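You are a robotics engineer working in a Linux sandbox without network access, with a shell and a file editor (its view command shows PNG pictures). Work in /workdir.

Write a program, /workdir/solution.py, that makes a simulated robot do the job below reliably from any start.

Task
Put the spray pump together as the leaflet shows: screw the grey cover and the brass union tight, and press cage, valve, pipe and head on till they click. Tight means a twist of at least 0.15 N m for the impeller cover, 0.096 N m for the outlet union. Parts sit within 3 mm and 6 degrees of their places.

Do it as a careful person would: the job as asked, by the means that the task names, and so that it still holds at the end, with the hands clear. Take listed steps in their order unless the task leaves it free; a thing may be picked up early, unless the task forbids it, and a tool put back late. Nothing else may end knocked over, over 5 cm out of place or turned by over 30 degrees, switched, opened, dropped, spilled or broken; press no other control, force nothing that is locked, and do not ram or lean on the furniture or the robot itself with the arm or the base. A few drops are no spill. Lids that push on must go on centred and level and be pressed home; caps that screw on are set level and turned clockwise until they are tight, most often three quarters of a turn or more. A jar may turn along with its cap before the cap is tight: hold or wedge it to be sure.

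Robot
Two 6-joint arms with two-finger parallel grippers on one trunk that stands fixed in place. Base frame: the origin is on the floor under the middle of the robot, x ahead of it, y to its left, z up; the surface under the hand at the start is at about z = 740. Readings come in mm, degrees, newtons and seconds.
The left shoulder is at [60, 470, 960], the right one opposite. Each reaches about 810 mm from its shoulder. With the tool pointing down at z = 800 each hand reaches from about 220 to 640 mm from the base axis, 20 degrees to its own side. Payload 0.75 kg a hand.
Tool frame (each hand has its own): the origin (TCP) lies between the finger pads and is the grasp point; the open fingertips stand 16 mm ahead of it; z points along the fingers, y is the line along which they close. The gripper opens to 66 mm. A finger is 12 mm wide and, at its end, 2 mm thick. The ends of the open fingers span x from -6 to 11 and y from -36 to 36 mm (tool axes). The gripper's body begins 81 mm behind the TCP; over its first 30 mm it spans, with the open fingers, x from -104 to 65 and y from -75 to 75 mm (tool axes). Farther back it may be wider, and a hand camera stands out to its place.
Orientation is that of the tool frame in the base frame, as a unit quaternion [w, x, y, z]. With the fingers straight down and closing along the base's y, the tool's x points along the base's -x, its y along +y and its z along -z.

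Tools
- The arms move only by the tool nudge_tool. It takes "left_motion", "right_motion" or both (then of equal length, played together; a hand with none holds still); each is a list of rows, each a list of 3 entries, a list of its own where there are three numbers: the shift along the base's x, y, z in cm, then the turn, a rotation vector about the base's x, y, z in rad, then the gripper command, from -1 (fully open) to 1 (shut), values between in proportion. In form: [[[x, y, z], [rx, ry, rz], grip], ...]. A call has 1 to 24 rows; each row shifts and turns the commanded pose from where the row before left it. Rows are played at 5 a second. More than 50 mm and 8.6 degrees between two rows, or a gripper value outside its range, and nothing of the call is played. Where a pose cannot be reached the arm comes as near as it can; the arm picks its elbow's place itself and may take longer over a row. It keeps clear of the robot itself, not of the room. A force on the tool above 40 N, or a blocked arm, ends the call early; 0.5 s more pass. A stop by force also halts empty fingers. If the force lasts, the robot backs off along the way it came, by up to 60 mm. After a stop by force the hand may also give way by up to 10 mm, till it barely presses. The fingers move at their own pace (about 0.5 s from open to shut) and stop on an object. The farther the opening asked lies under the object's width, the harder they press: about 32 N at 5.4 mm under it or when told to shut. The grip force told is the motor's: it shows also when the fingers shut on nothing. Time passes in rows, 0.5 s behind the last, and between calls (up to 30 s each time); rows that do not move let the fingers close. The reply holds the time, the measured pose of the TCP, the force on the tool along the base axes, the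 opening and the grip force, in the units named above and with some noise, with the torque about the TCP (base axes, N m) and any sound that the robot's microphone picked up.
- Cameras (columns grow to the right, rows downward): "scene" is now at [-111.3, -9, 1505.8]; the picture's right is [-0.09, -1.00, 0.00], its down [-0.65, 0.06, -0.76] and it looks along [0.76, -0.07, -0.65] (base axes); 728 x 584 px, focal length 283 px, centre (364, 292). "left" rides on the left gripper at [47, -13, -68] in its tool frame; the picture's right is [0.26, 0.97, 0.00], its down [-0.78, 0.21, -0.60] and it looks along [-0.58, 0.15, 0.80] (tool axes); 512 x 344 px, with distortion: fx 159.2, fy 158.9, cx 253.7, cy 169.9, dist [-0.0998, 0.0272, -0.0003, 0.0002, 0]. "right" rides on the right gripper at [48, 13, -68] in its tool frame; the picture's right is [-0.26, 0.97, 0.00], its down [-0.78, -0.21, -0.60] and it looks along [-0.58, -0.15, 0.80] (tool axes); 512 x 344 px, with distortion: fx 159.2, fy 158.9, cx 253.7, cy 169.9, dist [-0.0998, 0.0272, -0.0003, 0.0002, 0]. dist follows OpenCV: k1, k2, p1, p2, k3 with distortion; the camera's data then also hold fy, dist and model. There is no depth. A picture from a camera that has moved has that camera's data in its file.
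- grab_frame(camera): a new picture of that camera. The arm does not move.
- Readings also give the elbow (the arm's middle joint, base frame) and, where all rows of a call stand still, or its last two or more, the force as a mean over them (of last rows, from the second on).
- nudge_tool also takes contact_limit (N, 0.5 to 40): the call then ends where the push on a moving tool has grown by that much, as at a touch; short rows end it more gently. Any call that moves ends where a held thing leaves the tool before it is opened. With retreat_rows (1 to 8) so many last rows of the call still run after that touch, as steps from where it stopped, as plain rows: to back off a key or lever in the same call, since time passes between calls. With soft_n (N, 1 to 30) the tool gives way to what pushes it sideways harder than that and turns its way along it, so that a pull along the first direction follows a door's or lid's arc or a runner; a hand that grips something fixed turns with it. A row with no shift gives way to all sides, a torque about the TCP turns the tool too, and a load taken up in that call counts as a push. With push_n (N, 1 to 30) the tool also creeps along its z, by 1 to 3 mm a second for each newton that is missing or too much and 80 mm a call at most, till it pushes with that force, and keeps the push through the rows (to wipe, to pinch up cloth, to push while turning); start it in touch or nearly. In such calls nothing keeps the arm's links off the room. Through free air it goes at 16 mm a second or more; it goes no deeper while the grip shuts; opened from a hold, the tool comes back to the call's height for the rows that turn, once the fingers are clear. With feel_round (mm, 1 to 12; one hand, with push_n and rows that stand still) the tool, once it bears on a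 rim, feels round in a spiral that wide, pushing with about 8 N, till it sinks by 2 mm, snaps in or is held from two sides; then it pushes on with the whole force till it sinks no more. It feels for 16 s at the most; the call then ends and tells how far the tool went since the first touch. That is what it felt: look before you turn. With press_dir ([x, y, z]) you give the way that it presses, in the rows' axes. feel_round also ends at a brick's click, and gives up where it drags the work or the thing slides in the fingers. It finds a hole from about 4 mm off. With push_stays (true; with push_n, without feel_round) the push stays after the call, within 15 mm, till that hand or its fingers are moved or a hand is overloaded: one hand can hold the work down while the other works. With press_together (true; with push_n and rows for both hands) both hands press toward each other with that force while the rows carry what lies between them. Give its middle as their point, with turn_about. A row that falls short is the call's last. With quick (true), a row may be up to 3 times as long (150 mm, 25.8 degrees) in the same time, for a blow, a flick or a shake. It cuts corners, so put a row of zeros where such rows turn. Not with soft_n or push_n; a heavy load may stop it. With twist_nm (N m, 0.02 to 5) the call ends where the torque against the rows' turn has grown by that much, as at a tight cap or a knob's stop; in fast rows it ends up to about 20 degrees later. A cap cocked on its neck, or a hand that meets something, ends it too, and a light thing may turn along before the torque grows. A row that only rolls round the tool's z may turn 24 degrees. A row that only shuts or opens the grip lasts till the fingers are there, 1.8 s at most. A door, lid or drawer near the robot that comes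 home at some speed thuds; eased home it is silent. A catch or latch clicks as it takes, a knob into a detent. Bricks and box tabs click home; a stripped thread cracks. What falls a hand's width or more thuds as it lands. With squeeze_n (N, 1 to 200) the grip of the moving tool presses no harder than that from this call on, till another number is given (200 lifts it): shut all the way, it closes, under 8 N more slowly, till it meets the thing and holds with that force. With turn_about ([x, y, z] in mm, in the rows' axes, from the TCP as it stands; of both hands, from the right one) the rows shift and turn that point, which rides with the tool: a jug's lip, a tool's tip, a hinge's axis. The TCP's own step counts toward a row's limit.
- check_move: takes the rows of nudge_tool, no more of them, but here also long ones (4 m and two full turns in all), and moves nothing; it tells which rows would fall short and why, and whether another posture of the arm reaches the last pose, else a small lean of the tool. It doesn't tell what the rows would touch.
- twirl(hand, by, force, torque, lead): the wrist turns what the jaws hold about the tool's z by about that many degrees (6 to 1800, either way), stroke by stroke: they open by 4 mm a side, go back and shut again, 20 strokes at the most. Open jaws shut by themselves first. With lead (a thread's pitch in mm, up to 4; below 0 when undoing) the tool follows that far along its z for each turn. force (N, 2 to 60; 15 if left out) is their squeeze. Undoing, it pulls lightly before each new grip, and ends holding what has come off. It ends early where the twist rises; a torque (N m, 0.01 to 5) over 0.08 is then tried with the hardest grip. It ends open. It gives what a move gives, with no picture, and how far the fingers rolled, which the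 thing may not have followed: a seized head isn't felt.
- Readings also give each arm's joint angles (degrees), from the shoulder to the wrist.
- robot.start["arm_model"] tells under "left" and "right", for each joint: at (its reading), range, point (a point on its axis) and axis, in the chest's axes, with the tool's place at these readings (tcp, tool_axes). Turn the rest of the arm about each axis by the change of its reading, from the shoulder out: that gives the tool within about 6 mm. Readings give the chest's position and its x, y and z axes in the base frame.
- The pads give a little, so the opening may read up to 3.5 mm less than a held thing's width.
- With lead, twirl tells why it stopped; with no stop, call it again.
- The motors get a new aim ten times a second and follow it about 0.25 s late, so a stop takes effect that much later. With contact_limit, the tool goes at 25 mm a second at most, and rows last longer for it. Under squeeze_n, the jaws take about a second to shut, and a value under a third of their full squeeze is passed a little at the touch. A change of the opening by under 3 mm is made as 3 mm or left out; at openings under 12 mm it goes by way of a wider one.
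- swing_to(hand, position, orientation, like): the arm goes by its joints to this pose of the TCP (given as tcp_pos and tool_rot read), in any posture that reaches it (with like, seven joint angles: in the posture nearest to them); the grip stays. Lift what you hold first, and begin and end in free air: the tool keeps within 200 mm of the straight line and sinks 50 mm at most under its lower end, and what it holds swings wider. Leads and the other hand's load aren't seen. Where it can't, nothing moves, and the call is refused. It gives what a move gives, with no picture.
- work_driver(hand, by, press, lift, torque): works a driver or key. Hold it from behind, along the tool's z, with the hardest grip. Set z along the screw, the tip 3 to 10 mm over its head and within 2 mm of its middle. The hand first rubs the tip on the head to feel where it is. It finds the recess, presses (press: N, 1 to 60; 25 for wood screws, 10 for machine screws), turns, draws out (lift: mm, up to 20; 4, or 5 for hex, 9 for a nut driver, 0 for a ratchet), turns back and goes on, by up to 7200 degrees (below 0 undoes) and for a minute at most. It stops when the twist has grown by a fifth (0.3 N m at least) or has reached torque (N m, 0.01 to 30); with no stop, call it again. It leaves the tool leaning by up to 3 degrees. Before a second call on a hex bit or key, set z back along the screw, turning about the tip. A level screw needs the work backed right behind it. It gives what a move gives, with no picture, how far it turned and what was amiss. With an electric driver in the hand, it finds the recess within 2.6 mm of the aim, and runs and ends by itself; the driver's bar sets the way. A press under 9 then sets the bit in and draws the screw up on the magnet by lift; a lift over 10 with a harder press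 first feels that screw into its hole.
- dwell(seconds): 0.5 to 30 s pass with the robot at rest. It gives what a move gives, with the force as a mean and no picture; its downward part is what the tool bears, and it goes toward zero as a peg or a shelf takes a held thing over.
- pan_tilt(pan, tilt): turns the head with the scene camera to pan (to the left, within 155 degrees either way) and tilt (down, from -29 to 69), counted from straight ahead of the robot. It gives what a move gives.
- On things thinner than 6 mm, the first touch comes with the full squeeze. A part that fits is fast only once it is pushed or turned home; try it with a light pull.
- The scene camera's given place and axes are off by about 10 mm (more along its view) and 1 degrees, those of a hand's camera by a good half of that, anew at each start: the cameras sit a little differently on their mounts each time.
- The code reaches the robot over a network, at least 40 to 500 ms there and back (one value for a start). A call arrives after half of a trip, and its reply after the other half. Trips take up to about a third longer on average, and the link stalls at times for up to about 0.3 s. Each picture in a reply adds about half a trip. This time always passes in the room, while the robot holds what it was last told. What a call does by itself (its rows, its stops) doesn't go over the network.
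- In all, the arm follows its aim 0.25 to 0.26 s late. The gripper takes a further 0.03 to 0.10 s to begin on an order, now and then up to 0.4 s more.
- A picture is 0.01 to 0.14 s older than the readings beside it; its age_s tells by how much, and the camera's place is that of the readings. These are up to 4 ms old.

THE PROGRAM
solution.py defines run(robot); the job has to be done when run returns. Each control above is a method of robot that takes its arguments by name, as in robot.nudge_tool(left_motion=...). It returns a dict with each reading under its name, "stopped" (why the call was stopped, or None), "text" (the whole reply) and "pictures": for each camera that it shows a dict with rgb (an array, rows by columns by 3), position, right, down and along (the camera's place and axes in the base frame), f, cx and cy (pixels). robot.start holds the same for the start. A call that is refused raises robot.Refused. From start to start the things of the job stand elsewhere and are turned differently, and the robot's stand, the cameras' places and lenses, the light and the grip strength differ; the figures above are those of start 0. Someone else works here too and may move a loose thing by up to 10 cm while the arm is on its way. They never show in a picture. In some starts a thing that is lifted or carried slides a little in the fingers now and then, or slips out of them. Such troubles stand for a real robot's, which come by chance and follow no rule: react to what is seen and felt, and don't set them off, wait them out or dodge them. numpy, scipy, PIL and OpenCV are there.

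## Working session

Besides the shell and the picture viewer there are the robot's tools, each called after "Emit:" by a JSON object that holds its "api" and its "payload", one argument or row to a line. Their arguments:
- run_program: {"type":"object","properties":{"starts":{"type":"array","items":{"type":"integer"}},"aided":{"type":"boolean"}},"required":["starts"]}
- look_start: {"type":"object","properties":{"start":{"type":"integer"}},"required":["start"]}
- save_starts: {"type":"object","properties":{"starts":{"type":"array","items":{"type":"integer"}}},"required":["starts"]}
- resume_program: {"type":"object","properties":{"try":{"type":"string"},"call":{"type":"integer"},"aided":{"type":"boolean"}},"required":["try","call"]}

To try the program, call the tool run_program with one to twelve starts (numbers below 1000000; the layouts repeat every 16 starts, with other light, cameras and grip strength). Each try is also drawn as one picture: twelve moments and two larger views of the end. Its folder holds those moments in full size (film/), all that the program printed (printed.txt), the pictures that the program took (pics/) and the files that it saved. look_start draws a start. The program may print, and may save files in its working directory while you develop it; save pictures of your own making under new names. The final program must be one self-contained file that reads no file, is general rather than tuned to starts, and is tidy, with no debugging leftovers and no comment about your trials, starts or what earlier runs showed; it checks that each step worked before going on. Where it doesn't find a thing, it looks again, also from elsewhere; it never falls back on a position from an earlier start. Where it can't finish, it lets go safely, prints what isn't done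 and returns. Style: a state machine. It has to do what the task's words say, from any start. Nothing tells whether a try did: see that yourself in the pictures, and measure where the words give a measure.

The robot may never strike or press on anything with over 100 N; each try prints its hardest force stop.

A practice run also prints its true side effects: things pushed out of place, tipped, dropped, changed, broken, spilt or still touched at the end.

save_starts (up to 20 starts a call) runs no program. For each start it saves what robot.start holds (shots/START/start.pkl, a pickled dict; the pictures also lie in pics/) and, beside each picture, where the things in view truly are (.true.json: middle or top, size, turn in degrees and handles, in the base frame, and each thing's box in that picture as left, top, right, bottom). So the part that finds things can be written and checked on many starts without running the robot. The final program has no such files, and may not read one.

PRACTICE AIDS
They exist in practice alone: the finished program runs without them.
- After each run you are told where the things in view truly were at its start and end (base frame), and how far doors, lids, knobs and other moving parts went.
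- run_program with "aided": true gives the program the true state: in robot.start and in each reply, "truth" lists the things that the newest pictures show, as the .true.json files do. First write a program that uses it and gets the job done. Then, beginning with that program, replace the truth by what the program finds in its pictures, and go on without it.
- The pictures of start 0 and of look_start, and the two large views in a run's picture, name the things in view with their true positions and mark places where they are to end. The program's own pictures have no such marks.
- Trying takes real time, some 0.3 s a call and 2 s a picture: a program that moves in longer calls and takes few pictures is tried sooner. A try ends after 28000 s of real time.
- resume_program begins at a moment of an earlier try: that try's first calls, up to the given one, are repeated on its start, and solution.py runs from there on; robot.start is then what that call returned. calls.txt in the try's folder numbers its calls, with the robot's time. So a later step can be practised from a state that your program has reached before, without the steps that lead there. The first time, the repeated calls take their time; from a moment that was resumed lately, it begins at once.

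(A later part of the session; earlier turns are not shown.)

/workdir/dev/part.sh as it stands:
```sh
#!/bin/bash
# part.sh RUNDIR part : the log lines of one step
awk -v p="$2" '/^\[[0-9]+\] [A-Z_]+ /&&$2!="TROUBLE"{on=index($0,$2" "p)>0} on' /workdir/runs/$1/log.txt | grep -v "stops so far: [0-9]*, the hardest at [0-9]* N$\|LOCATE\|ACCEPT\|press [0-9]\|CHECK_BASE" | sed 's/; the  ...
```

Emit:
{"api": "run_program", "payload": {
  "starts": [33,34,36,37,38,39,40,41,43,44,45,46],
  "aided": true
}}

```text
start 33: the program ran to its end; ended at 856 s after 415 calls; force stops 0; side effects: none; picture: runs/050_start33/film.png
truly, at the start (base frame, mm): pump body middle [547.0, -74.0, 771.0], turned -175.0 degrees; impeller middle [515.0, 83.0, 774.0], turned 177.0 degrees; seal ring middle [524.0, 199.0, 763.0], turned -94.0 degrees; coarse filter ring middle [650.0, 69.0, 753.0], turned 165.0 degrees; fine filter ring middle [635.0, 195.0, 755.0], turned 24.0 degrees; impeller cover middle [541.0, 310.0, 769.0], turned 59.0 degrees; filter cage middle [625.0, 271.0, 765.0], turned -77.0 degrees; outlet union middle [535.0, -162.0, 753.0], turned 172.0 degrees; check valve middle [510.0, -345.0, 751.0], turned -75.0 degrees; riser pipe middle [597.0, -211.0, 783.0], turned -90.0 degrees; spray head middle [562.0, -307.0, 764.0], turned -83.0 degrees; filter board middle [565.0, 196.0, 752.0], turned -94.0 degrees; riser board middle [559.0, -249.0, 750.0], turned -90.0 degrees
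truly, at the end (base frame, mm): pump body middle [308.0, 2.0, 771.0], turned -80.0 degrees; coarse filter ring middle [650.0, 69.0, 753.0], turned 166.0 degrees; fine filter ring middle [634.0, 195.0, 755.0], turned 24.0 degrees; impeller cover middle [304.0, 24.0, 815.0], turned -114.0 degrees; filter cage middle [625.0, 272.0, 765.0], turned -78.0 degrees; outlet union middle [535.0, -162.0, 753.0], turned 172.0 degrees; check valve middle [510.0, -345.0, 751.0], turned -75.0 degrees; riser pipe middle [597.0, -211.0, 783.0], turned -90.0 degrees; spray head middle [562.0, -307.0, 764.0], turned -83.0 degrees; riser board middle [559.0, -249.0, 750.0], turned -90.0 degrees; filter board middle [565.0, 196.0, 752.0], turned -94.0 degrees
cover: turned by 733 degrees to a twist of 0.48 N m
blue ring: there is no way to take it
blue ring: there is no way to take it
blue ring: there is no way to take it
blue ring: there is no way to take it
blue ring: there is no way to take it
blue ring: there is no way to take it
blue ring: there is no way to take it
blue ring: there is no way to take it
Not done: blue ring, white ring, cage, union, valve, pipe, head

start 34: the program ran to its end; ended at 1904 s after 1387 calls; force stops 0; side effects: none; picture: runs/050_start34/film.png
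truly, at the start (base frame, mm): pump body middle [534.0, -98.0, 771.0], turned -13.0 degrees; impeller middle [450.0, 46.0, 754.0], turned -44.0 degrees; seal ring middle [517.0, 186.0, 763.0], turned -90.0 degrees; coarse filter ring middle [590.0, 167.0, 756.0], turned 61.0 degrees; fine filter ring middle [462.0, 111.0, 752.0], turned 84.0 degrees; impeller cover middle [466.0, 287.0, 767.0], turned 172.0 degrees; filter cage middle [583.0, 266.0, 765.0], turned 172.0 degrees; outlet union middle [502.0, -256.0, 762.0], turned -158.0 degrees; check valve middle [492.0, -316.0, 760.0], turned -91.0 degrees; riser pipe middle [591.0, -215.0, 783.0], turned -87.0 degrees; spray head middle [591.0, -319.0, 764.0], turned 89.0 degrees; filter board middle [559.0, 186.0, 752.0], turned -90.0 degrees; riser board middle [555.0, -255.0, 750.0], turned -87.0 degrees
truly, at the end (base frame, mm): pump body middle [300.0, -3.0, 771.0], turned -98.0 degrees; seal ring middle [303.0, 19.0, 794.0], turned 146.0 degrees; coarse filter ring middle [302.0, 18.0, 815.0], turned 8.0 degrees; fine filter ring middle [302.0, 18.0, 828.0], turned 17.0 degrees; impeller cover middle [303.0, 18.0, 815.0], turned 102.0 degrees; filter cage middle [303.0, 18.0, 824.0], turned 115.0 degrees; outlet union middle [294.0, -46.0, 804.0], turned -136.0 degrees; check valve middle [294.0, -46.0, 830.0], turned -95.0 degrees; riser pipe middle [295.0, -44.0, 872.0], turned -58.0 degrees; spray head middle [295.0, -43.0, 909.0], turned 142.0 degrees; riser board middle [553.0, -257.0, 750.0], turned -87.0 degrees; filter board middle [552.0, 188.0, 752.0], turned -91.0 degrees
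impeller: it does not go in
seal: it is not in the hand
seal: it is not in the hand
seal: it is not in the hand
cover: turned by 749 degrees to a twist of 0.55 N m
union: turned by 1128 degrees to a twist of 0.44 N m
The pump is put together.

start 36: the program ran to its end; ended at 1536 s after 1025 calls; force stops 0; side effects: none; picture: runs/050_start36/film.png
truly, at the start (base frame, mm): pump body middle [550.0, -69.0, 771.0], turned 30.0 degrees; impeller middle [507.0, 121.0, 774.0], turned -96.0 degrees; seal ring middle [515.0, 201.0, 763.0], turned -96.0 degrees; coarse filter ring middle [590.0, 112.0, 756.0], turned -96.0 degrees; fine filter ring middle [582.0, 199.0, 755.0], turned -105.0 degrees; impeller cover middle [531.0, 312.0, 769.0], turned 16.0 degrees; filter cage middle [642.0, 265.0, 765.0], turned 49.0 degrees; outlet union middle [549.0, -229.0, 762.0], turned 88.0 degrees; check valve middle [412.0, -280.0, 751.0], turned -8.0 degrees; riser pipe middle [590.0, -194.0, 783.0], turned -89.0 degrees; spray head middle [622.0, -296.0, 764.0], turned -9.0 degrees; folded yellow t-shirt middle [570.0, 776.0, 750.0], turned -91.0 degrees
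truly, at the end (base frame, mm): pump body middle [321.0, -3.0, 771.0], turned -89.0 degrees; seal ring middle [321.0, 19.0, 794.0], turned -147.0 degrees; coarse filter ring middle [320.0, 19.0, 815.0], turned -49.0 degrees; fine filter ring middle [320.0, 19.0, 828.0], turned 144.0 degrees; impeller cover middle [321.0, 19.0, 816.0], turned -22.0 degrees; filter cage middle [321.0, 19.0, 824.0], turned -22.0 degrees; outlet union middle [322.0, -46.0, 804.0], turned -132.0 degrees; check valve middle [322.0, -46.0, 829.0], turned 29.0 degrees; riser pipe middle [322.0, -46.0, 871.0], turned -60.0 degrees; spray head middle [322.0, -45.0, 909.0], turned 31.0 degrees; riser board middle [550.0, -234.0, 750.0], turned -89.0 degrees; filter board middle [554.0, 199.0, 752.0], turned -96.0 degrees
cover: turned by 729 degrees to a twist of 0.54 N m
white ring: it is no longer where it was
union: the right arm was stopped (stopped in row 9 (right hand): the held thing left the tool; the commanded pose is now the measured one)
union: turned by 1098 degrees to a twist of 0.36 N m
The pump is put together.

start 37: the program ran to its end; ended at 2589 s after 1403 calls; force stops 0; side effects: none; picture: runs/050_start37/film.png
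truly, at the start (base frame, mm): pump body middle [601.0, -80.0, 771.0], turned -21.0 degrees; impeller middle [546.0, 102.0, 774.0], turned -60.0 degrees; seal ring middle [517.0, 186.0, 763.0], turned -90.0 degrees; coarse filter ring middle [592.0, 169.0, 756.0], turned -82.0 degrees; fine filter ring middle [475.0, 100.0, 755.0], turned -81.0 degrees; impeller cover middle [517.0, 269.0, 769.0], turned -90.0 degrees; filter cage middle [614.0, 287.0, 765.0], turned 110.0 degrees; check valve middle [564.0, -266.0, 760.0], turned -54.0 degrees; riser pipe middle [592.0, -220.0, 783.0], turned -87.0 degrees; spray head middle [572.0, -318.0, 764.0], turned -84.0 degrees; riser board middle [556.0, -260.0, 750.0], turned -87.0 degrees; filter board middle [559.0, 186.0, 752.0], turned -90.0 degrees
truly, at the end (base frame, mm): pump body middle [311.0, 8.0, 771.0], turned -86.0 degrees; impeller cover middle [310.0, 30.0, 815.0], turned -85.0 degrees; filter cage middle [310.0, 30.0, 824.0], turned 64.0 degrees; check valve middle [314.0, -35.0, 829.0], turned -145.0 degrees; riser pipe middle [314.0, -35.0, 871.0], turned -94.0 degrees; spray head middle [314.0, -34.0, 909.0], turned -57.0 degrees; riser board middle [542.0, -237.0, 750.0], turned -88.0 degrees; filter board middle [561.0, 188.0, 752.0], turned -90.0 degrees
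seal: it is not in the hand
seal: it is not in the hand
cover: turned by 734 degrees to a twist of 0.47 N m
blue ring: a pose is out of reach
blue ring: it is not to be seen in the hand
union: something is in the fingers' way
union: the right arm was stopped (stopped in row 6 (right hand): the held thing left the tool; the commanded pose is now the measured one)
union: turned by 1104 degrees to a twist of 0.31 N m
The pump is put together.

start 38: the program ran to its end; ended at 1726 s after 1116 calls; force stops 0; side effects: none; picture: runs/050_start38/film.png
truly, at the start (base frame, mm): pump body middle [525.0, -106.0, 771.0], turned 170.0 degrees; impeller middle [465.0, 91.0, 765.0], turned 176.0 degrees; seal ring middle [517.0, 186.0, 763.0], turned -90.0 degrees; coarse filter ring middle [573.0, 91.0, 756.0], turned -132.0 degrees; fine filter ring middle [622.0, 160.0, 755.0], turned 80.0 degrees; impeller cover middle [517.0, 269.0, 769.0], turned -90.0 degrees; filter cage middle [601.0, 269.0, 765.0], turned -90.0 degrees; outlet union middle [568.0, -203.0, 762.0], turned -3.0 degrees; check valve middle [552.0, -263.0, 760.0], turned 13.0 degrees; riser pipe middle [603.0, -214.0, 783.0], turned -93.0 degrees; spray head middle [720.0, -198.0, 755.0], turned 107.0 degrees; filter board middle [559.0, 186.0, 752.0], turned -90.0 degrees
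truly, at the end (base frame, mm): pump body middle [314.0, -4.0, 771.0], turned -88.0 degrees; seal ring middle [313.0, 18.0, 794.0], turned -152.0 degrees; coarse filter ring middle [314.0, 17.0, 815.0], turned 105.0 degrees; fine filter ring middle [314.0, 17.0, 828.0], turned 48.0 degrees; impeller cover middle [314.0, 18.0, 815.0], turned 87.0 degrees; filter cage middle [314.0, 18.0, 824.0], turned -141.0 degrees; outlet union middle [316.0, -47.0, 804.0], turned 155.0 degrees; check valve middle [316.0, -47.0, 829.0], turned 27.0 degrees; riser pipe middle [316.0, -47.0, 871.0], turned -66.0 degrees; spray head middle [316.0, -47.0, 909.0], turned 43.0 degrees; riser board middle [560.0, -251.0, 750.0], turned -93.0 degrees; filter board middle [559.0, 186.0, 752.0], turned -90.0 degrees
cover: it is no longer where it was
cover: turned by 738 degrees to a twist of 0.51 N m
white ring: it is not to be seen in the hand
union: turned by 1096 degrees to a twist of 0.35 N m
head: a pose is out of reach
The pump is put together.

start 39: the program ran to its end; ended at 1917 s after 1289 calls; force stops 0; side effects: none; picture: runs/050_start39/film.png
truly, at the start (base frame, mm): pump body middle [509.0, -32.0, 771.0], turned 136.0 degrees; impeller middle [485.0, 84.0, 774.0], turned -166.0 degrees; seal ring middle [516.0, 181.0, 763.0], turned -92.0 degrees; coarse filter ring middle [639.0, 80.0, 756.0], turned 136.0 degrees; fine filter ring middle [600.0, 178.0, 755.0], turned -92.0 degrees; impeller cover middle [508.0, 258.0, 769.0], turned -88.0 degrees; filter cage middle [625.0, 290.0, 765.0], turned 6.0 degrees; outlet union middle [499.0, -187.0, 762.0], turned -162.0 degrees; check valve middle [509.0, -246.0, 760.0], turned 44.0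 degrees; riser pipe middle [607.0, -217.0, 783.0], turned -98.0 degrees; spray head middle [570.0, -268.0, 764.0], turned -9.0 degrees; filter board middle [558.0, 179.0, 752.0], turned -92.0 degrees
truly, at the end (base frame, mm): pump body middle [311.0, -5.0, 771.0], turned -82.0 degrees; impeller middle [308.0, 17.0, 781.0], turned -178.0 degrees; seal ring middle [392.0, 218.0, 742.0], turned -52.0 degrees; coarse filter ring middle [638.0, 78.0, 756.0], turned 137.0 degrees; fine filter ring middle [598.0, 175.0, 755.0], turned -91.0 degrees; impeller cover middle [505.0, 255.0, 769.0], turned -87.0 degrees; filter cage middle [633.0, 295.0, 762.0], turned 2.0 degrees; outlet union middle [499.0, -187.0, 762.0], turned -162.0 degrees; check valve middle [509.0, -246.0, 760.0], turned 44.0 degrees; riser pipe middle [607.0, -217.0, 783.0], turned -98.0 degrees; spray head middle [570.0, -268.0, 764.0], turned -9.0 degrees; riser board middle [564.0, -249.0, 750.0], turned -98.0 degrees; filter board middle [556.0, 176.0, 752.0], turned -91.0 degrees
seal: it is not in the hand
seal: it is not in the hand
seal: it is not in the hand
seal: it does not go in
seal: it does not go in
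seal: it does not go in
seal: it does not go in
seal: it does not go in
Not done: seal, cover, blue ring, white ring, cage, union, valve, pipe, head

start 40: the program ran to its end; ended at 1168 s after 763 calls; force stops 0; side effects: none; picture: runs/050_start40/film.png
truly, at the start (base frame, mm): pump body middle [594.0, -25.0, 771.0], turned -9.0 degrees; impeller middle [486.0, 113.0, 774.0], turned 138.0 degrees; seal ring middle [515.0, 197.0, 763.0], turned -87.0 degrees; coarse filter ring middle [639.0, 136.0, 756.0], turned 51.0 degrees; fine filter ring middle [629.0, 207.0, 755.0], turned -86.0 degrees; impeller cover middle [528.0, 302.0, 769.0], turned 89.0 degrees; filter cage middle [630.0, 295.0, 765.0], turned -161.0 degrees; outlet union middle [498.0, -261.0, 762.0], turned 96.0 degrees; check valve middle [536.0, -142.0, 751.0], turned -105.0 degrees; riser pipe middle [597.0, -211.0, 783.0], turned -90.0 degrees; spray head middle [567.0, -306.0, 764.0], turned -61.0 degrees; folded yellow t-shirt middle [570.0, 777.0, 750.0], turned -91.0 degrees
truly, at the end (base frame, mm): pump body middle [308.0, 3.0, 771.0], turned -86.0 degrees; impeller middle [306.0, 25.0, 781.0], turned 118.0 degrees; seal ring middle [398.0, 214.0, 742.0], turned -132.0 degrees; coarse filter ring middle [633.0, 137.0, 756.0], turned 51.0 degrees; fine filter ring middle [623.0, 209.0, 755.0], turned -86.0 degrees; impeller cover middle [523.0, 306.0, 769.0], turned 89.0 degrees; filter cage middle [626.0, 299.0, 765.0], turned -162.0 degrees; outlet union middle [498.0, -261.0, 762.0], turned 96.0 degrees; check valve middle [536.0, -142.0, 751.0], turned -105.0 degrees; riser pipe middle [597.0, -211.0, 783.0], turned -90.0 degrees; spray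 head middle [567.0, -306.0, 764.0], turned -61.0 degrees; riser board middle [559.0, -249.0, 750.0], turned -90.0 degrees; filter board middle [551.0, 199.0, 752.0], turned -88.0 degrees
seal: it is not in the hand
seal: it is not in the hand
seal: it is not in the hand
seal: it is not in the hand
seal: it is not in the hand
seal: it is not in the hand
seal: it does not go in
seal: it does not go in
Not done: seal, cover, blue ring, white ring, cage, union, valve, pipe, head

start 41: the program ran to its end; ended at 1584 s after 1059 calls; force stops 0; side effects: none; picture: runs/050_start41/film.png
truly, at the start (base frame, mm): pump body middle [525.0, -53.0, 771.0], turned 122.0 degrees; impeller middle [503.0, 116.0, 774.0], turned -96.0 degrees; seal ring middle [511.0, 195.0, 763.0], turned -96.0 degrees; coarse filter ring middle [637.0, 111.0, 754.0], turned -110.0 degrees; fine filter ring middle [576.0, 187.0, 755.0], turned 38.0 degrees; impeller cover middle [479.0, 281.0, 769.0], turned -169.0 degrees; filter cage middle [637.0, 315.0, 761.0], turned -110.0 degrees; outlet union middle [502.0, -252.0, 762.0], turned -136.0 degrees; check valve middle [615.0, -303.0, 760.0], turned -3.0 degrees; riser pipe middle [606.0, -234.0, 783.0], turned -106.0 degrees; spray head middle [561.0, -302.0, 764.0], turned 112.0 degrees; filter board middle [553.0, 191.0, 752.0], turned -96.0 degrees; riser board middle [559.0, -261.0, 750.0], turned -106.0 degrees
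truly, at the end (base frame, mm): pump body middle [341.0, 10.0, 771.0], turned -73.0 degrees; seal ring middle [334.0, 31.0, 794.0], turned 110.0 degrees; coarse filter ring middle [334.0, 30.0, 815.0], turned -119.0 degrees; fine filter ring middle [334.0, 30.0, 828.0], turned 40.0 degrees; impeller cover middle [334.0, 31.0, 815.0], turned -166.0 degrees; filter cage middle [334.0, 31.0, 824.0], turned -165.0 degrees; outlet union middle [353.0, -31.0, 804.0], turned -109.0 degrees; check valve middle [353.0, -32.0, 829.0], turned -41.0 degrees; riser pipe middle [353.0, -32.0, 871.0], turned -74.0 degrees; spray head middle [353.0, -32.0, 909.0], turned -87.0 degrees; riser board middle [558.0, -261.0, 750.0], turned -105.0 degrees; filter board middle [550.0, 191.0, 752.0], turned -96.0 degrees
seal: it is not in the hand
cover: turned by 745 degrees to a twist of 0.52 N m
union: turned by 1157 degrees to a twist of 0.32 N m
The pump is put together.

start 43: the program ran to its end; ended at 1577 s after 1050 calls; force stops 0; side effects: none; picture: runs/050_start43/film.png
truly, at the start (base frame, mm): pump body middle [587.0, -41.0, 771.0], turned -39.0 degrees; impeller middle [546.0, 79.0, 774.0], turned 28.0 degrees; seal ring middle [509.0, 177.0, 763.0], turned -87.0 degrees; coarse filter ring middle [631.0, 65.0, 756.0], turned 171.0 degrees; fine filter ring middle [630.0, 198.0, 755.0], turned -1.0 degrees; impeller cover middle [505.0, 260.0, 769.0], turned -87.0 degrees; filter cage middle [587.0, 290.0, 765.0], turned 32.0 degrees; outlet union middle [608.0, -240.0, 762.0], turned -89.0 degrees; check valve middle [633.0, -317.0, 753.0], turned 3.0 degrees; riser pipe middle [585.0, -196.0, 783.0], turned -78.0 degrees; spray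 head middle [486.0, -166.0, 755.0], turned -80.0 degrees; filter board middle [551.0, 179.0, 752.0], turned -87.0 degrees
truly, at the end (base frame, mm): pump body middle [314.0, 1.0, 771.0], turned -96.0 degrees; seal ring middle [316.0, 23.0, 794.0], turned 102.0 degrees; coarse filter ring middle [316.0, 23.0, 815.0], turned 59.0 degrees; fine filter ring middle [316.0, 23.0, 828.0], turned -39.0 degrees; impeller cover middle [316.0, 23.0, 815.0], turned -167.0 degrees; filter cage middle [316.0, 23.0, 824.0], turned -26.0 degrees; outlet union middle [309.0, -42.0, 804.0], turned -142.0 degrees; check valve middle [309.0, -42.0, 830.0], turned 48.0 degrees; riser pipe middle [308.0, -42.0, 872.0], turned -46.0 degrees; spray head middle [308.0, -42.0, 909.0], turned -50.0 degrees; riser board middle [555.0, -242.0, 750.0], turned -78.0 degrees; filter board middle [546.0, 184.0, 752.0], turned -87.0 degrees
seal: it is not in the hand
cover: turned by 730 degrees to a twist of 0.58 N m
blue ring: it is not to be seen in the hand
union: turned by 1108 degrees to a twist of 0.33 N m
The pump is put together.

start 44: the program ran to its end; ended at 1768 s after 1175 calls; force stops 0; side effects: none; picture: runs/050_start44/film.png
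truly, at the start (base frame, mm): pump body middle [509.0, -56.0, 771.0], turned 177.0 degrees; impeller middle [557.0, 130.0, 774.0], turned -93.0 degrees; seal ring middle [517.0, 186.0, 763.0], turned -90.0 degrees; coarse filter ring middle [625.0, 163.0, 756.0], turned -164.0 degrees; fine filter ring middle [653.0, 267.0, 752.0], turned -89.0 degrees; impeller cover middle [466.0, 280.0, 767.0], turned -116.0 degrees; filter cage middle [573.0, 277.0, 765.0], turned 178.0 degrees; outlet union middle [420.0, -415.0, 753.0], turned -130.0 degrees; check valve middle [552.0, -189.0, 760.0], turned -120.0 degrees; riser pipe middle [597.0, -211.0, 783.0], turned -90.0 degrees; spray head middle [538.0, -314.0, 764.0], turned -139.0 degrees; filter board middle [559.0, 186.0, 752.0], turned -90.0 degrees; riser board middle [559.0, -249.0, 750.0], turned -90.0 degrees; pump leaflet middle [795.0, -12.0, 873.0], turned -84.0 degrees
truly, at the end (base frame, mm): pump body middle [308.0, 5.0, 771.0], turned -82.0 degrees; impeller cover middle [305.0, 27.0, 815.0], turned 176.0 degrees; filter cage middle [305.0, 27.0, 824.0], turned 137.0 degrees; outlet union middle [313.0, -38.0, 804.0], turned -163.0 degrees; check valve middle [313.0, -38.0, 829.0], turned 29.0 degrees; riser pipe middle [313.0, -38.0, 871.0], turned -59.0 degrees; spray head middle [313.0, -38.0, 909.0], turned -68.0 degrees; riser board middle [553.0, -253.0, 750.0], turned -89.0 degrees; filter board middle [557.0, 182.0, 752.0], turned -90.0 degrees
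seal: it is not in the hand
cover: turned by 748 degrees to a twist of 0.55 N m
union: the right arm was stopped (stopped in row 8 (right hand): the held thing left the tool; the commanded pose is now the measured one)
union: turned by 1163 degrees to a twist of 0.42 N m
The pump is put together.

start 45: the program ran to its end; ended at 1167 s after 531 calls; force stops 0; side effects: none; picture: runs/050_start45/film.png
truly, at the start (base frame, mm): pump body middle [574.0, -93.0, 771.0], turned 66.0 degrees; impeller middle [503.0, 54.0, 774.0], turned -92.0 degrees; seal ring middle [505.0, 133.0, 763.0], turned -92.0 degrees; coarse filter ring middle [603.0, 27.0, 756.0], turned -178.0 degrees; fine filter ring middle [637.0, 111.0, 753.0], turned 89.0 degrees; impeller cover middle [472.0, 245.0, 767.0], turned 17.0 degrees; filter cage middle [608.0, 262.0, 762.0], turned 158.0 degrees; outlet union middle [551.0, -312.0, 762.0], turned 155.0 degrees; check valve middle [472.0, -400.0, 751.0], turned 93.0 degrees; riser pipe middle [596.0, -263.0, 783.0], turned -92.0 degrees; spray head middle [642.0, -381.0, 755.0], turned -16.0 degrees; riser board middle [556.0, -300.0, 750.0], turned -92.0 degrees; filter board middle [547.0, 132.0, 752.0], turned -92.0 degrees
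truly, at the end (base frame, mm): pump body middle [299.0, 3.0, 771.0], turned -105.0 degrees; impeller middle [304.0, 24.0, 781.0], turned -102.0 degrees; seal ring middle [307.0, 8.0, 801.0], turned -176.0 degrees; coarse filter ring middle [598.0, 29.0, 756.0], turned -179.0 degrees; fine filter ring middle [637.0, 112.0, 752.0], turned 87.0 degrees; impeller cover middle [469.0, 252.0, 766.0], turned 18.0 degrees; filter cage middle [606.0, 264.0, 762.0], turned 155.0 degrees; outlet union middle [551.0, -312.0, 762.0], turned 155.0 degrees; check valve middle [472.0, -400.0, 751.0], turned 93.0 degrees; riser pipe middle [596.0, -263.0, 783.0], turned -92.0 degrees; spray head middle [642.0, -381.0, 755.0], turned -16.0 degrees; riser board middle [556.0, -300.0, 750.0], turned -92.0 degrees; filter board middle [544.0, 135.0, 752.0], turned -93.0 degrees; folded yellow t-shirt middle [570.0, 726.0, 750.0], turned -91.0 degrees
seal: the left arm was stopped (stopped in row 3 (left hand): the held thing left the tool; the commanded pose is now the measured one)
seal: it is not in the hand
seal: it is not to be seen at its seat
seal: it is no longer where it was
Not done: seal, cover, blue ring, white ring, cage, union, valve, pipe, head

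start 46: the program ran to its end; ended at 1401 s after 965 calls; force stops 0; side effects: none; picture: runs/050_start46/film.png
truly, at the start (base frame, mm): pump body middle [599.0, -57.0, 771.0], turned 37.0 degrees; impeller middle [550.0, 103.0, 774.0], turned -7.0 degrees; seal ring middle [515.0, 186.0, 763.0], turned -87.0 degrees; coarse filter ring middle [636.0, 88.0, 756.0], turned 77.0 degrees; fine filter ring middle [596.0, 208.0, 755.0], turned 97.0 degrees; impeller cover middle [475.0, 259.0, 769.0], turned 23.0 degrees; filter cage middle [645.0, 295.0, 762.0], turned -111.0 degrees; outlet union middle [550.0, -264.0, 762.0], turned 5.0 degrees; check valve middle [544.0, -302.0, 760.0], turned 98.0 degrees; riser pipe middle [590.0, -219.0, 783.0], turned -91.0 degrees; spray head middle [603.0, -278.0, 764.0], turned 160.0 degrees; folded yellow t-shirt middle [570.0, 776.0, 750.0], turned -91.0 degrees; riser board middle [551.0, -256.0, 750.0], turned -91.0 degrees
truly, at the end (base frame, mm): pump body middle [321.0, 1.0, 771.0], turned -59.0 degrees; seal ring middle [310.0, 20.0, 794.0], turned 149.0 degrees; coarse filter ring middle [309.0, 19.0, 815.0], turned -35.0 degrees; fine filter ring middle [309.0, 19.0, 828.0], turned 81.0 degrees; impeller cover middle [309.0, 20.0, 815.0], turned 2.0 degrees; filter cage middle [309.0, 20.0, 824.0], turned -94.0 degrees; outlet union middle [343.0, -36.0, 804.0], turned -126.0 degrees; check valve middle [343.0, -36.0, 829.0], turned 10.0 degrees; riser pipe middle [343.0, -36.0, 871.0], turned -63.0 degrees; spray head middle [343.0, -36.0, 909.0], turned -159.0 degrees; riser board middle [549.0, -257.0, 750.0], turned -91.0 degrees; filter board middle [551.0, 188.0,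 752.0], turned -88.0 degrees
seal: it is not in the hand
cover: turned by 787 degrees to a twist of 0.54 N m
union: turned by 1169 degrees to a twist of 0.37 N m
The pump is put together.
```

```bash
cd /workdir; for s in 33 34 36 37 38 39 40 41 43 44 45 46; do echo -n "$s: "; dev/part.sh 050_start$s seal 200 | awk '/hold /{printf "\n    h%s ",$5} /took gap/{printf "T%s F%s %s %s ",$4,$6,$9,$10} /LEFT/{printf "LEFT "} /touch/{printf "t(%s) ",$NF} /TROUBLE/{printf "TR(%s) ",$3} /PUSH/{printf "PUSH "} /INSERT/{on=1; k=0} /held gap/&&on{k++; s=$0; sub(/.*true/,"",s); sub(/ pad.*/,"",s); if(k>1&&k<4) printf "%s ",s} /ASSESS/{on=0; s=$0; sub(/.*true/,"",s); printf "=> %s ",s} END{print ""}' | cut -c1-200; done
```

```text
33: => [524 199 763]/0/176 
    h0 t(6.1]) T4.4 F2.4 7.5] axis[0 t(1.1]) [-1.1 1.4 59.2]/8 => [-0.1 0.4 52.2]/0 
34: => [517 186 763]/0/-180 
    h0 t(6.5]) T0.0 F4.3 9.8] axis[2 TR(fetch) => [520 187 763]/3/-176 
    h0 t(4.4]) T0.0 F6.3 6.7] axis[-1 TR(fetch) => [512 186 763]/2/-172 
    h0 t(4.5]) T0.0 F0.8 1.4] axis[-0 TR(fetch) => [514 188 763]/6/174 
    h0 t(4.9]) T4.0 F5.1 5.3] axis[1 t(3.4]) [0.5 0.4 60.2]/8 => [0.5 1.4 52.2]/0 
36: => [515 201 763]/0/174 
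    h0 t(5.7]) T4.5 F4.3 6.8] axis[2 t(2.6]) [0.4 0.6 60.2]/6 => [0 0.5 52.2]/0 
37: => [517 186 763]/0/-180 
    h0 t(6.6]) T0.0 F0.4 9.8] axis[1 TR(fetch) => [518 187 763]/0/-179 
    h0 t(5.7]) T0.0 F5.2 7.5] axis[4 TR(fetch) => [518 185 763]/5/177 
    h0 t(4.9]) T4.4 F1.2 6.6] axis[-0 t(2.2]) [-0.5 1.4 59.2]/7 => [0.5 0.4 52.2]/0 
38: => [517 186 763]/0/-180 
    h0 t(6.1]) T3.8 F3.6 7.7] axis[0 [0.5 0.4 60.2]/5 => [0.5 1.4 52.2]/0 
39: => [516 181 763]/0/178 
    h0 t(4.9]) T0.0 F1.3 -2.3] axis[38 TR(fetch) => [514 186 762]/27/167 
    h0 t(8.8]) T0.0 F5.4 8.1] axis[-2 TR(fetch) => [519 189 761]/25/170 
    h0 t(7.7]) T0.0 F7.3 9.4] axis[4 TR(fetch) => [512 186 761]/25/171 
    h0 t(4.8]) T4.5 F3.4 4.1] axis[-1 t(4.3]) [0.6 0.5 60.2]/7 t(5]) [0.6 -0.5 61.2]/6 t(4.7]) t(5.7]) t(5.5]) t(5.2]) TR(insert) => [383 219 742]/0/-115 
    h0 T3.9 F5.4 3.5] axis[0 t(4.9]) [0 -0.5 61.2]/7 t(5.3]) [0 -1.5 61.2]/6 t(5.2]) t(5.5]) t(4.9]) t(5.6]) TR(insert) LEFT => [405 228 742]/0/-7 
    h0 T4.5 F6.2 3.5] axis[1 t(3.8]) [0.6 -0.5 61.2]/8 t(5.2]) [0.6 0.5 61.2]/6 t(5.3]) t(5.8]) t(1.1]) t(6.1]) t(1]) t(6]) TR(insert) => [391 219 742]/0/-66 
    h0 T4.5 F8.0 3.5] axis[0 t(1.7]) t(6.7]) [0 -1.5 62.2]/4 t(1.8]) t(6.6]) [1 0.5 62.2]/4 t(1.9]) t(6.8]) t(3.2]) t(7.9]) t(2.6]) t(7.8]) t(2.5]) t(7.3]) TR(insert) => [388 220 742]/0/7 
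    h0 T4.5 F7.0 3.2] axis[1 t(5.1]) [1 0.5 61.2]/7 t(5.3]) [1 -0.5 61.2]/6 t(5.2]) t(1.1]) t(6.1]) t(0.9]) t(6]) t(5.8]) TR(insert) 
40: => [515 197 763]/0/-177 
    h0 t(5.8]) T0.0 F0.6 1.4] axis[2 TR(fetch) => [517 213 760]/22/123 
    h0 t(7.3]) T0.0 F1.2 8.5] axis[-0 TR(fetch) => [514 212 761]/23/120 
    h0 t(6.6]) T0.0 F1.6 3.9] axis[2 TR(fetch) => [519 210 761]/23/124 
    h0 t(5.9]) T0.0 F3.0 5.6] axis[0 TR(fetch) => [520 207 761]/23/128 
    h0 t(9]) T0.0 F1.4 7.7] axis[0 TR(fetch) => [519 206 761]/25/125 
    h0 t(8.1]) T0.0 F1.1 4.2] axis[2 TR(fetch) => [518 202 762]/27/144 
    h0 t(5.3]) T4.5 F3.1 5.3] axis[-2 t(4.3]) [0.5 0.4 60.2]/6 t(5.1]) [0.5 0.4 61.2]/6 t(5.8]) t(5.5]) t(1.5]) t(6.3]) t(1.7]) t(6.4]) TR(insert) t(1.4]) => [381 210 742]/0/28 
    h0 T4.2 F3.0 3.2] axis[0 t(4.9]) [0.9 0.4 61.2]/6 t(5.3]) [0.5 -0.6 61.2]/5 t(4.7]) t(4.9]) t(4.7]) t(4.8]) TR(insert) 
41: => [510 196 763]/0/174 
    h0 t(6.5]) T0.0 F2.6 10.4] axis[3 TR(fetch) => [508 194 763]/0/169 
    h0 t(5.3]) T3.8 F4.1 6.7] axis[3 t(2.3]) [0.9 0.4 58.2]/8 => [-0.1 1.4 52.2]/0 
43: => [509 177 763]/0/-177 
    h0 t(5.9]) T0.0 F4.9 8] axis[1 TR(fetch) => [508 177 763]/0/-177 
    h0 t(6]) T4.3 F7.2 6.4] axis[1 t(1.9]) [0.5 0.4 59.2]/7 => [0.5 0.4 52.2]/0 
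44: => [517 186 763]/0/-180 
    h0 t(7.7]) T0.0 F-0.8 11] axis[-3 TR(fetch) => [517 181 763]/0/-180 
    h0 t(6.8]) T4.5 F5.2 8.4] axis[3 t(3.7]) [0.3 0.4 61.2]/8 => [0.3 0.4 52.2]/0 PUSH => [0.3 0.4 52.2]/0 
45: => [505 135 763]/0/178 
    h0 t(6.4]) T4.5 F4.5 7.2] axis[2 LEFT LEFT TR(insert) => [-1.6 -11 59.2]/20 
    h0 t(7.4]) T0.0 F0.3 9.8] axis[-0 TR(fetch) TR(locate) => [307 8 801]/20/94 
    h0 TR(fetch) 
46: => [515 186 763]/0/-177 
    h0 t(6.1]) T0.0 F1.6 7.3] axis[-4 TR(fetch) => [517 192 762]/15/-167 
    h0 t(5.1]) T4.5 F4.2 6] axis[3 t(2.8]) [0.2 0.3 60.2]/7 => [0.2 1.3 52.2]/0 
```

```bash
cd /workdir; ls; wc -l src/*.py
```

```text
dev
pics
runs
shots
solution.py
src
src_047
start0
    99 src/a_base.py
   226 src/b_arm.py
   156 src/c_shapes.py
   224 src/d_sight.py
   268 src/e_world.py
    91 src/e_x_find.py
   277 src/f_plan.py
   380 src/g_skills.py
   226 src/h_job.py
  1947 total
```

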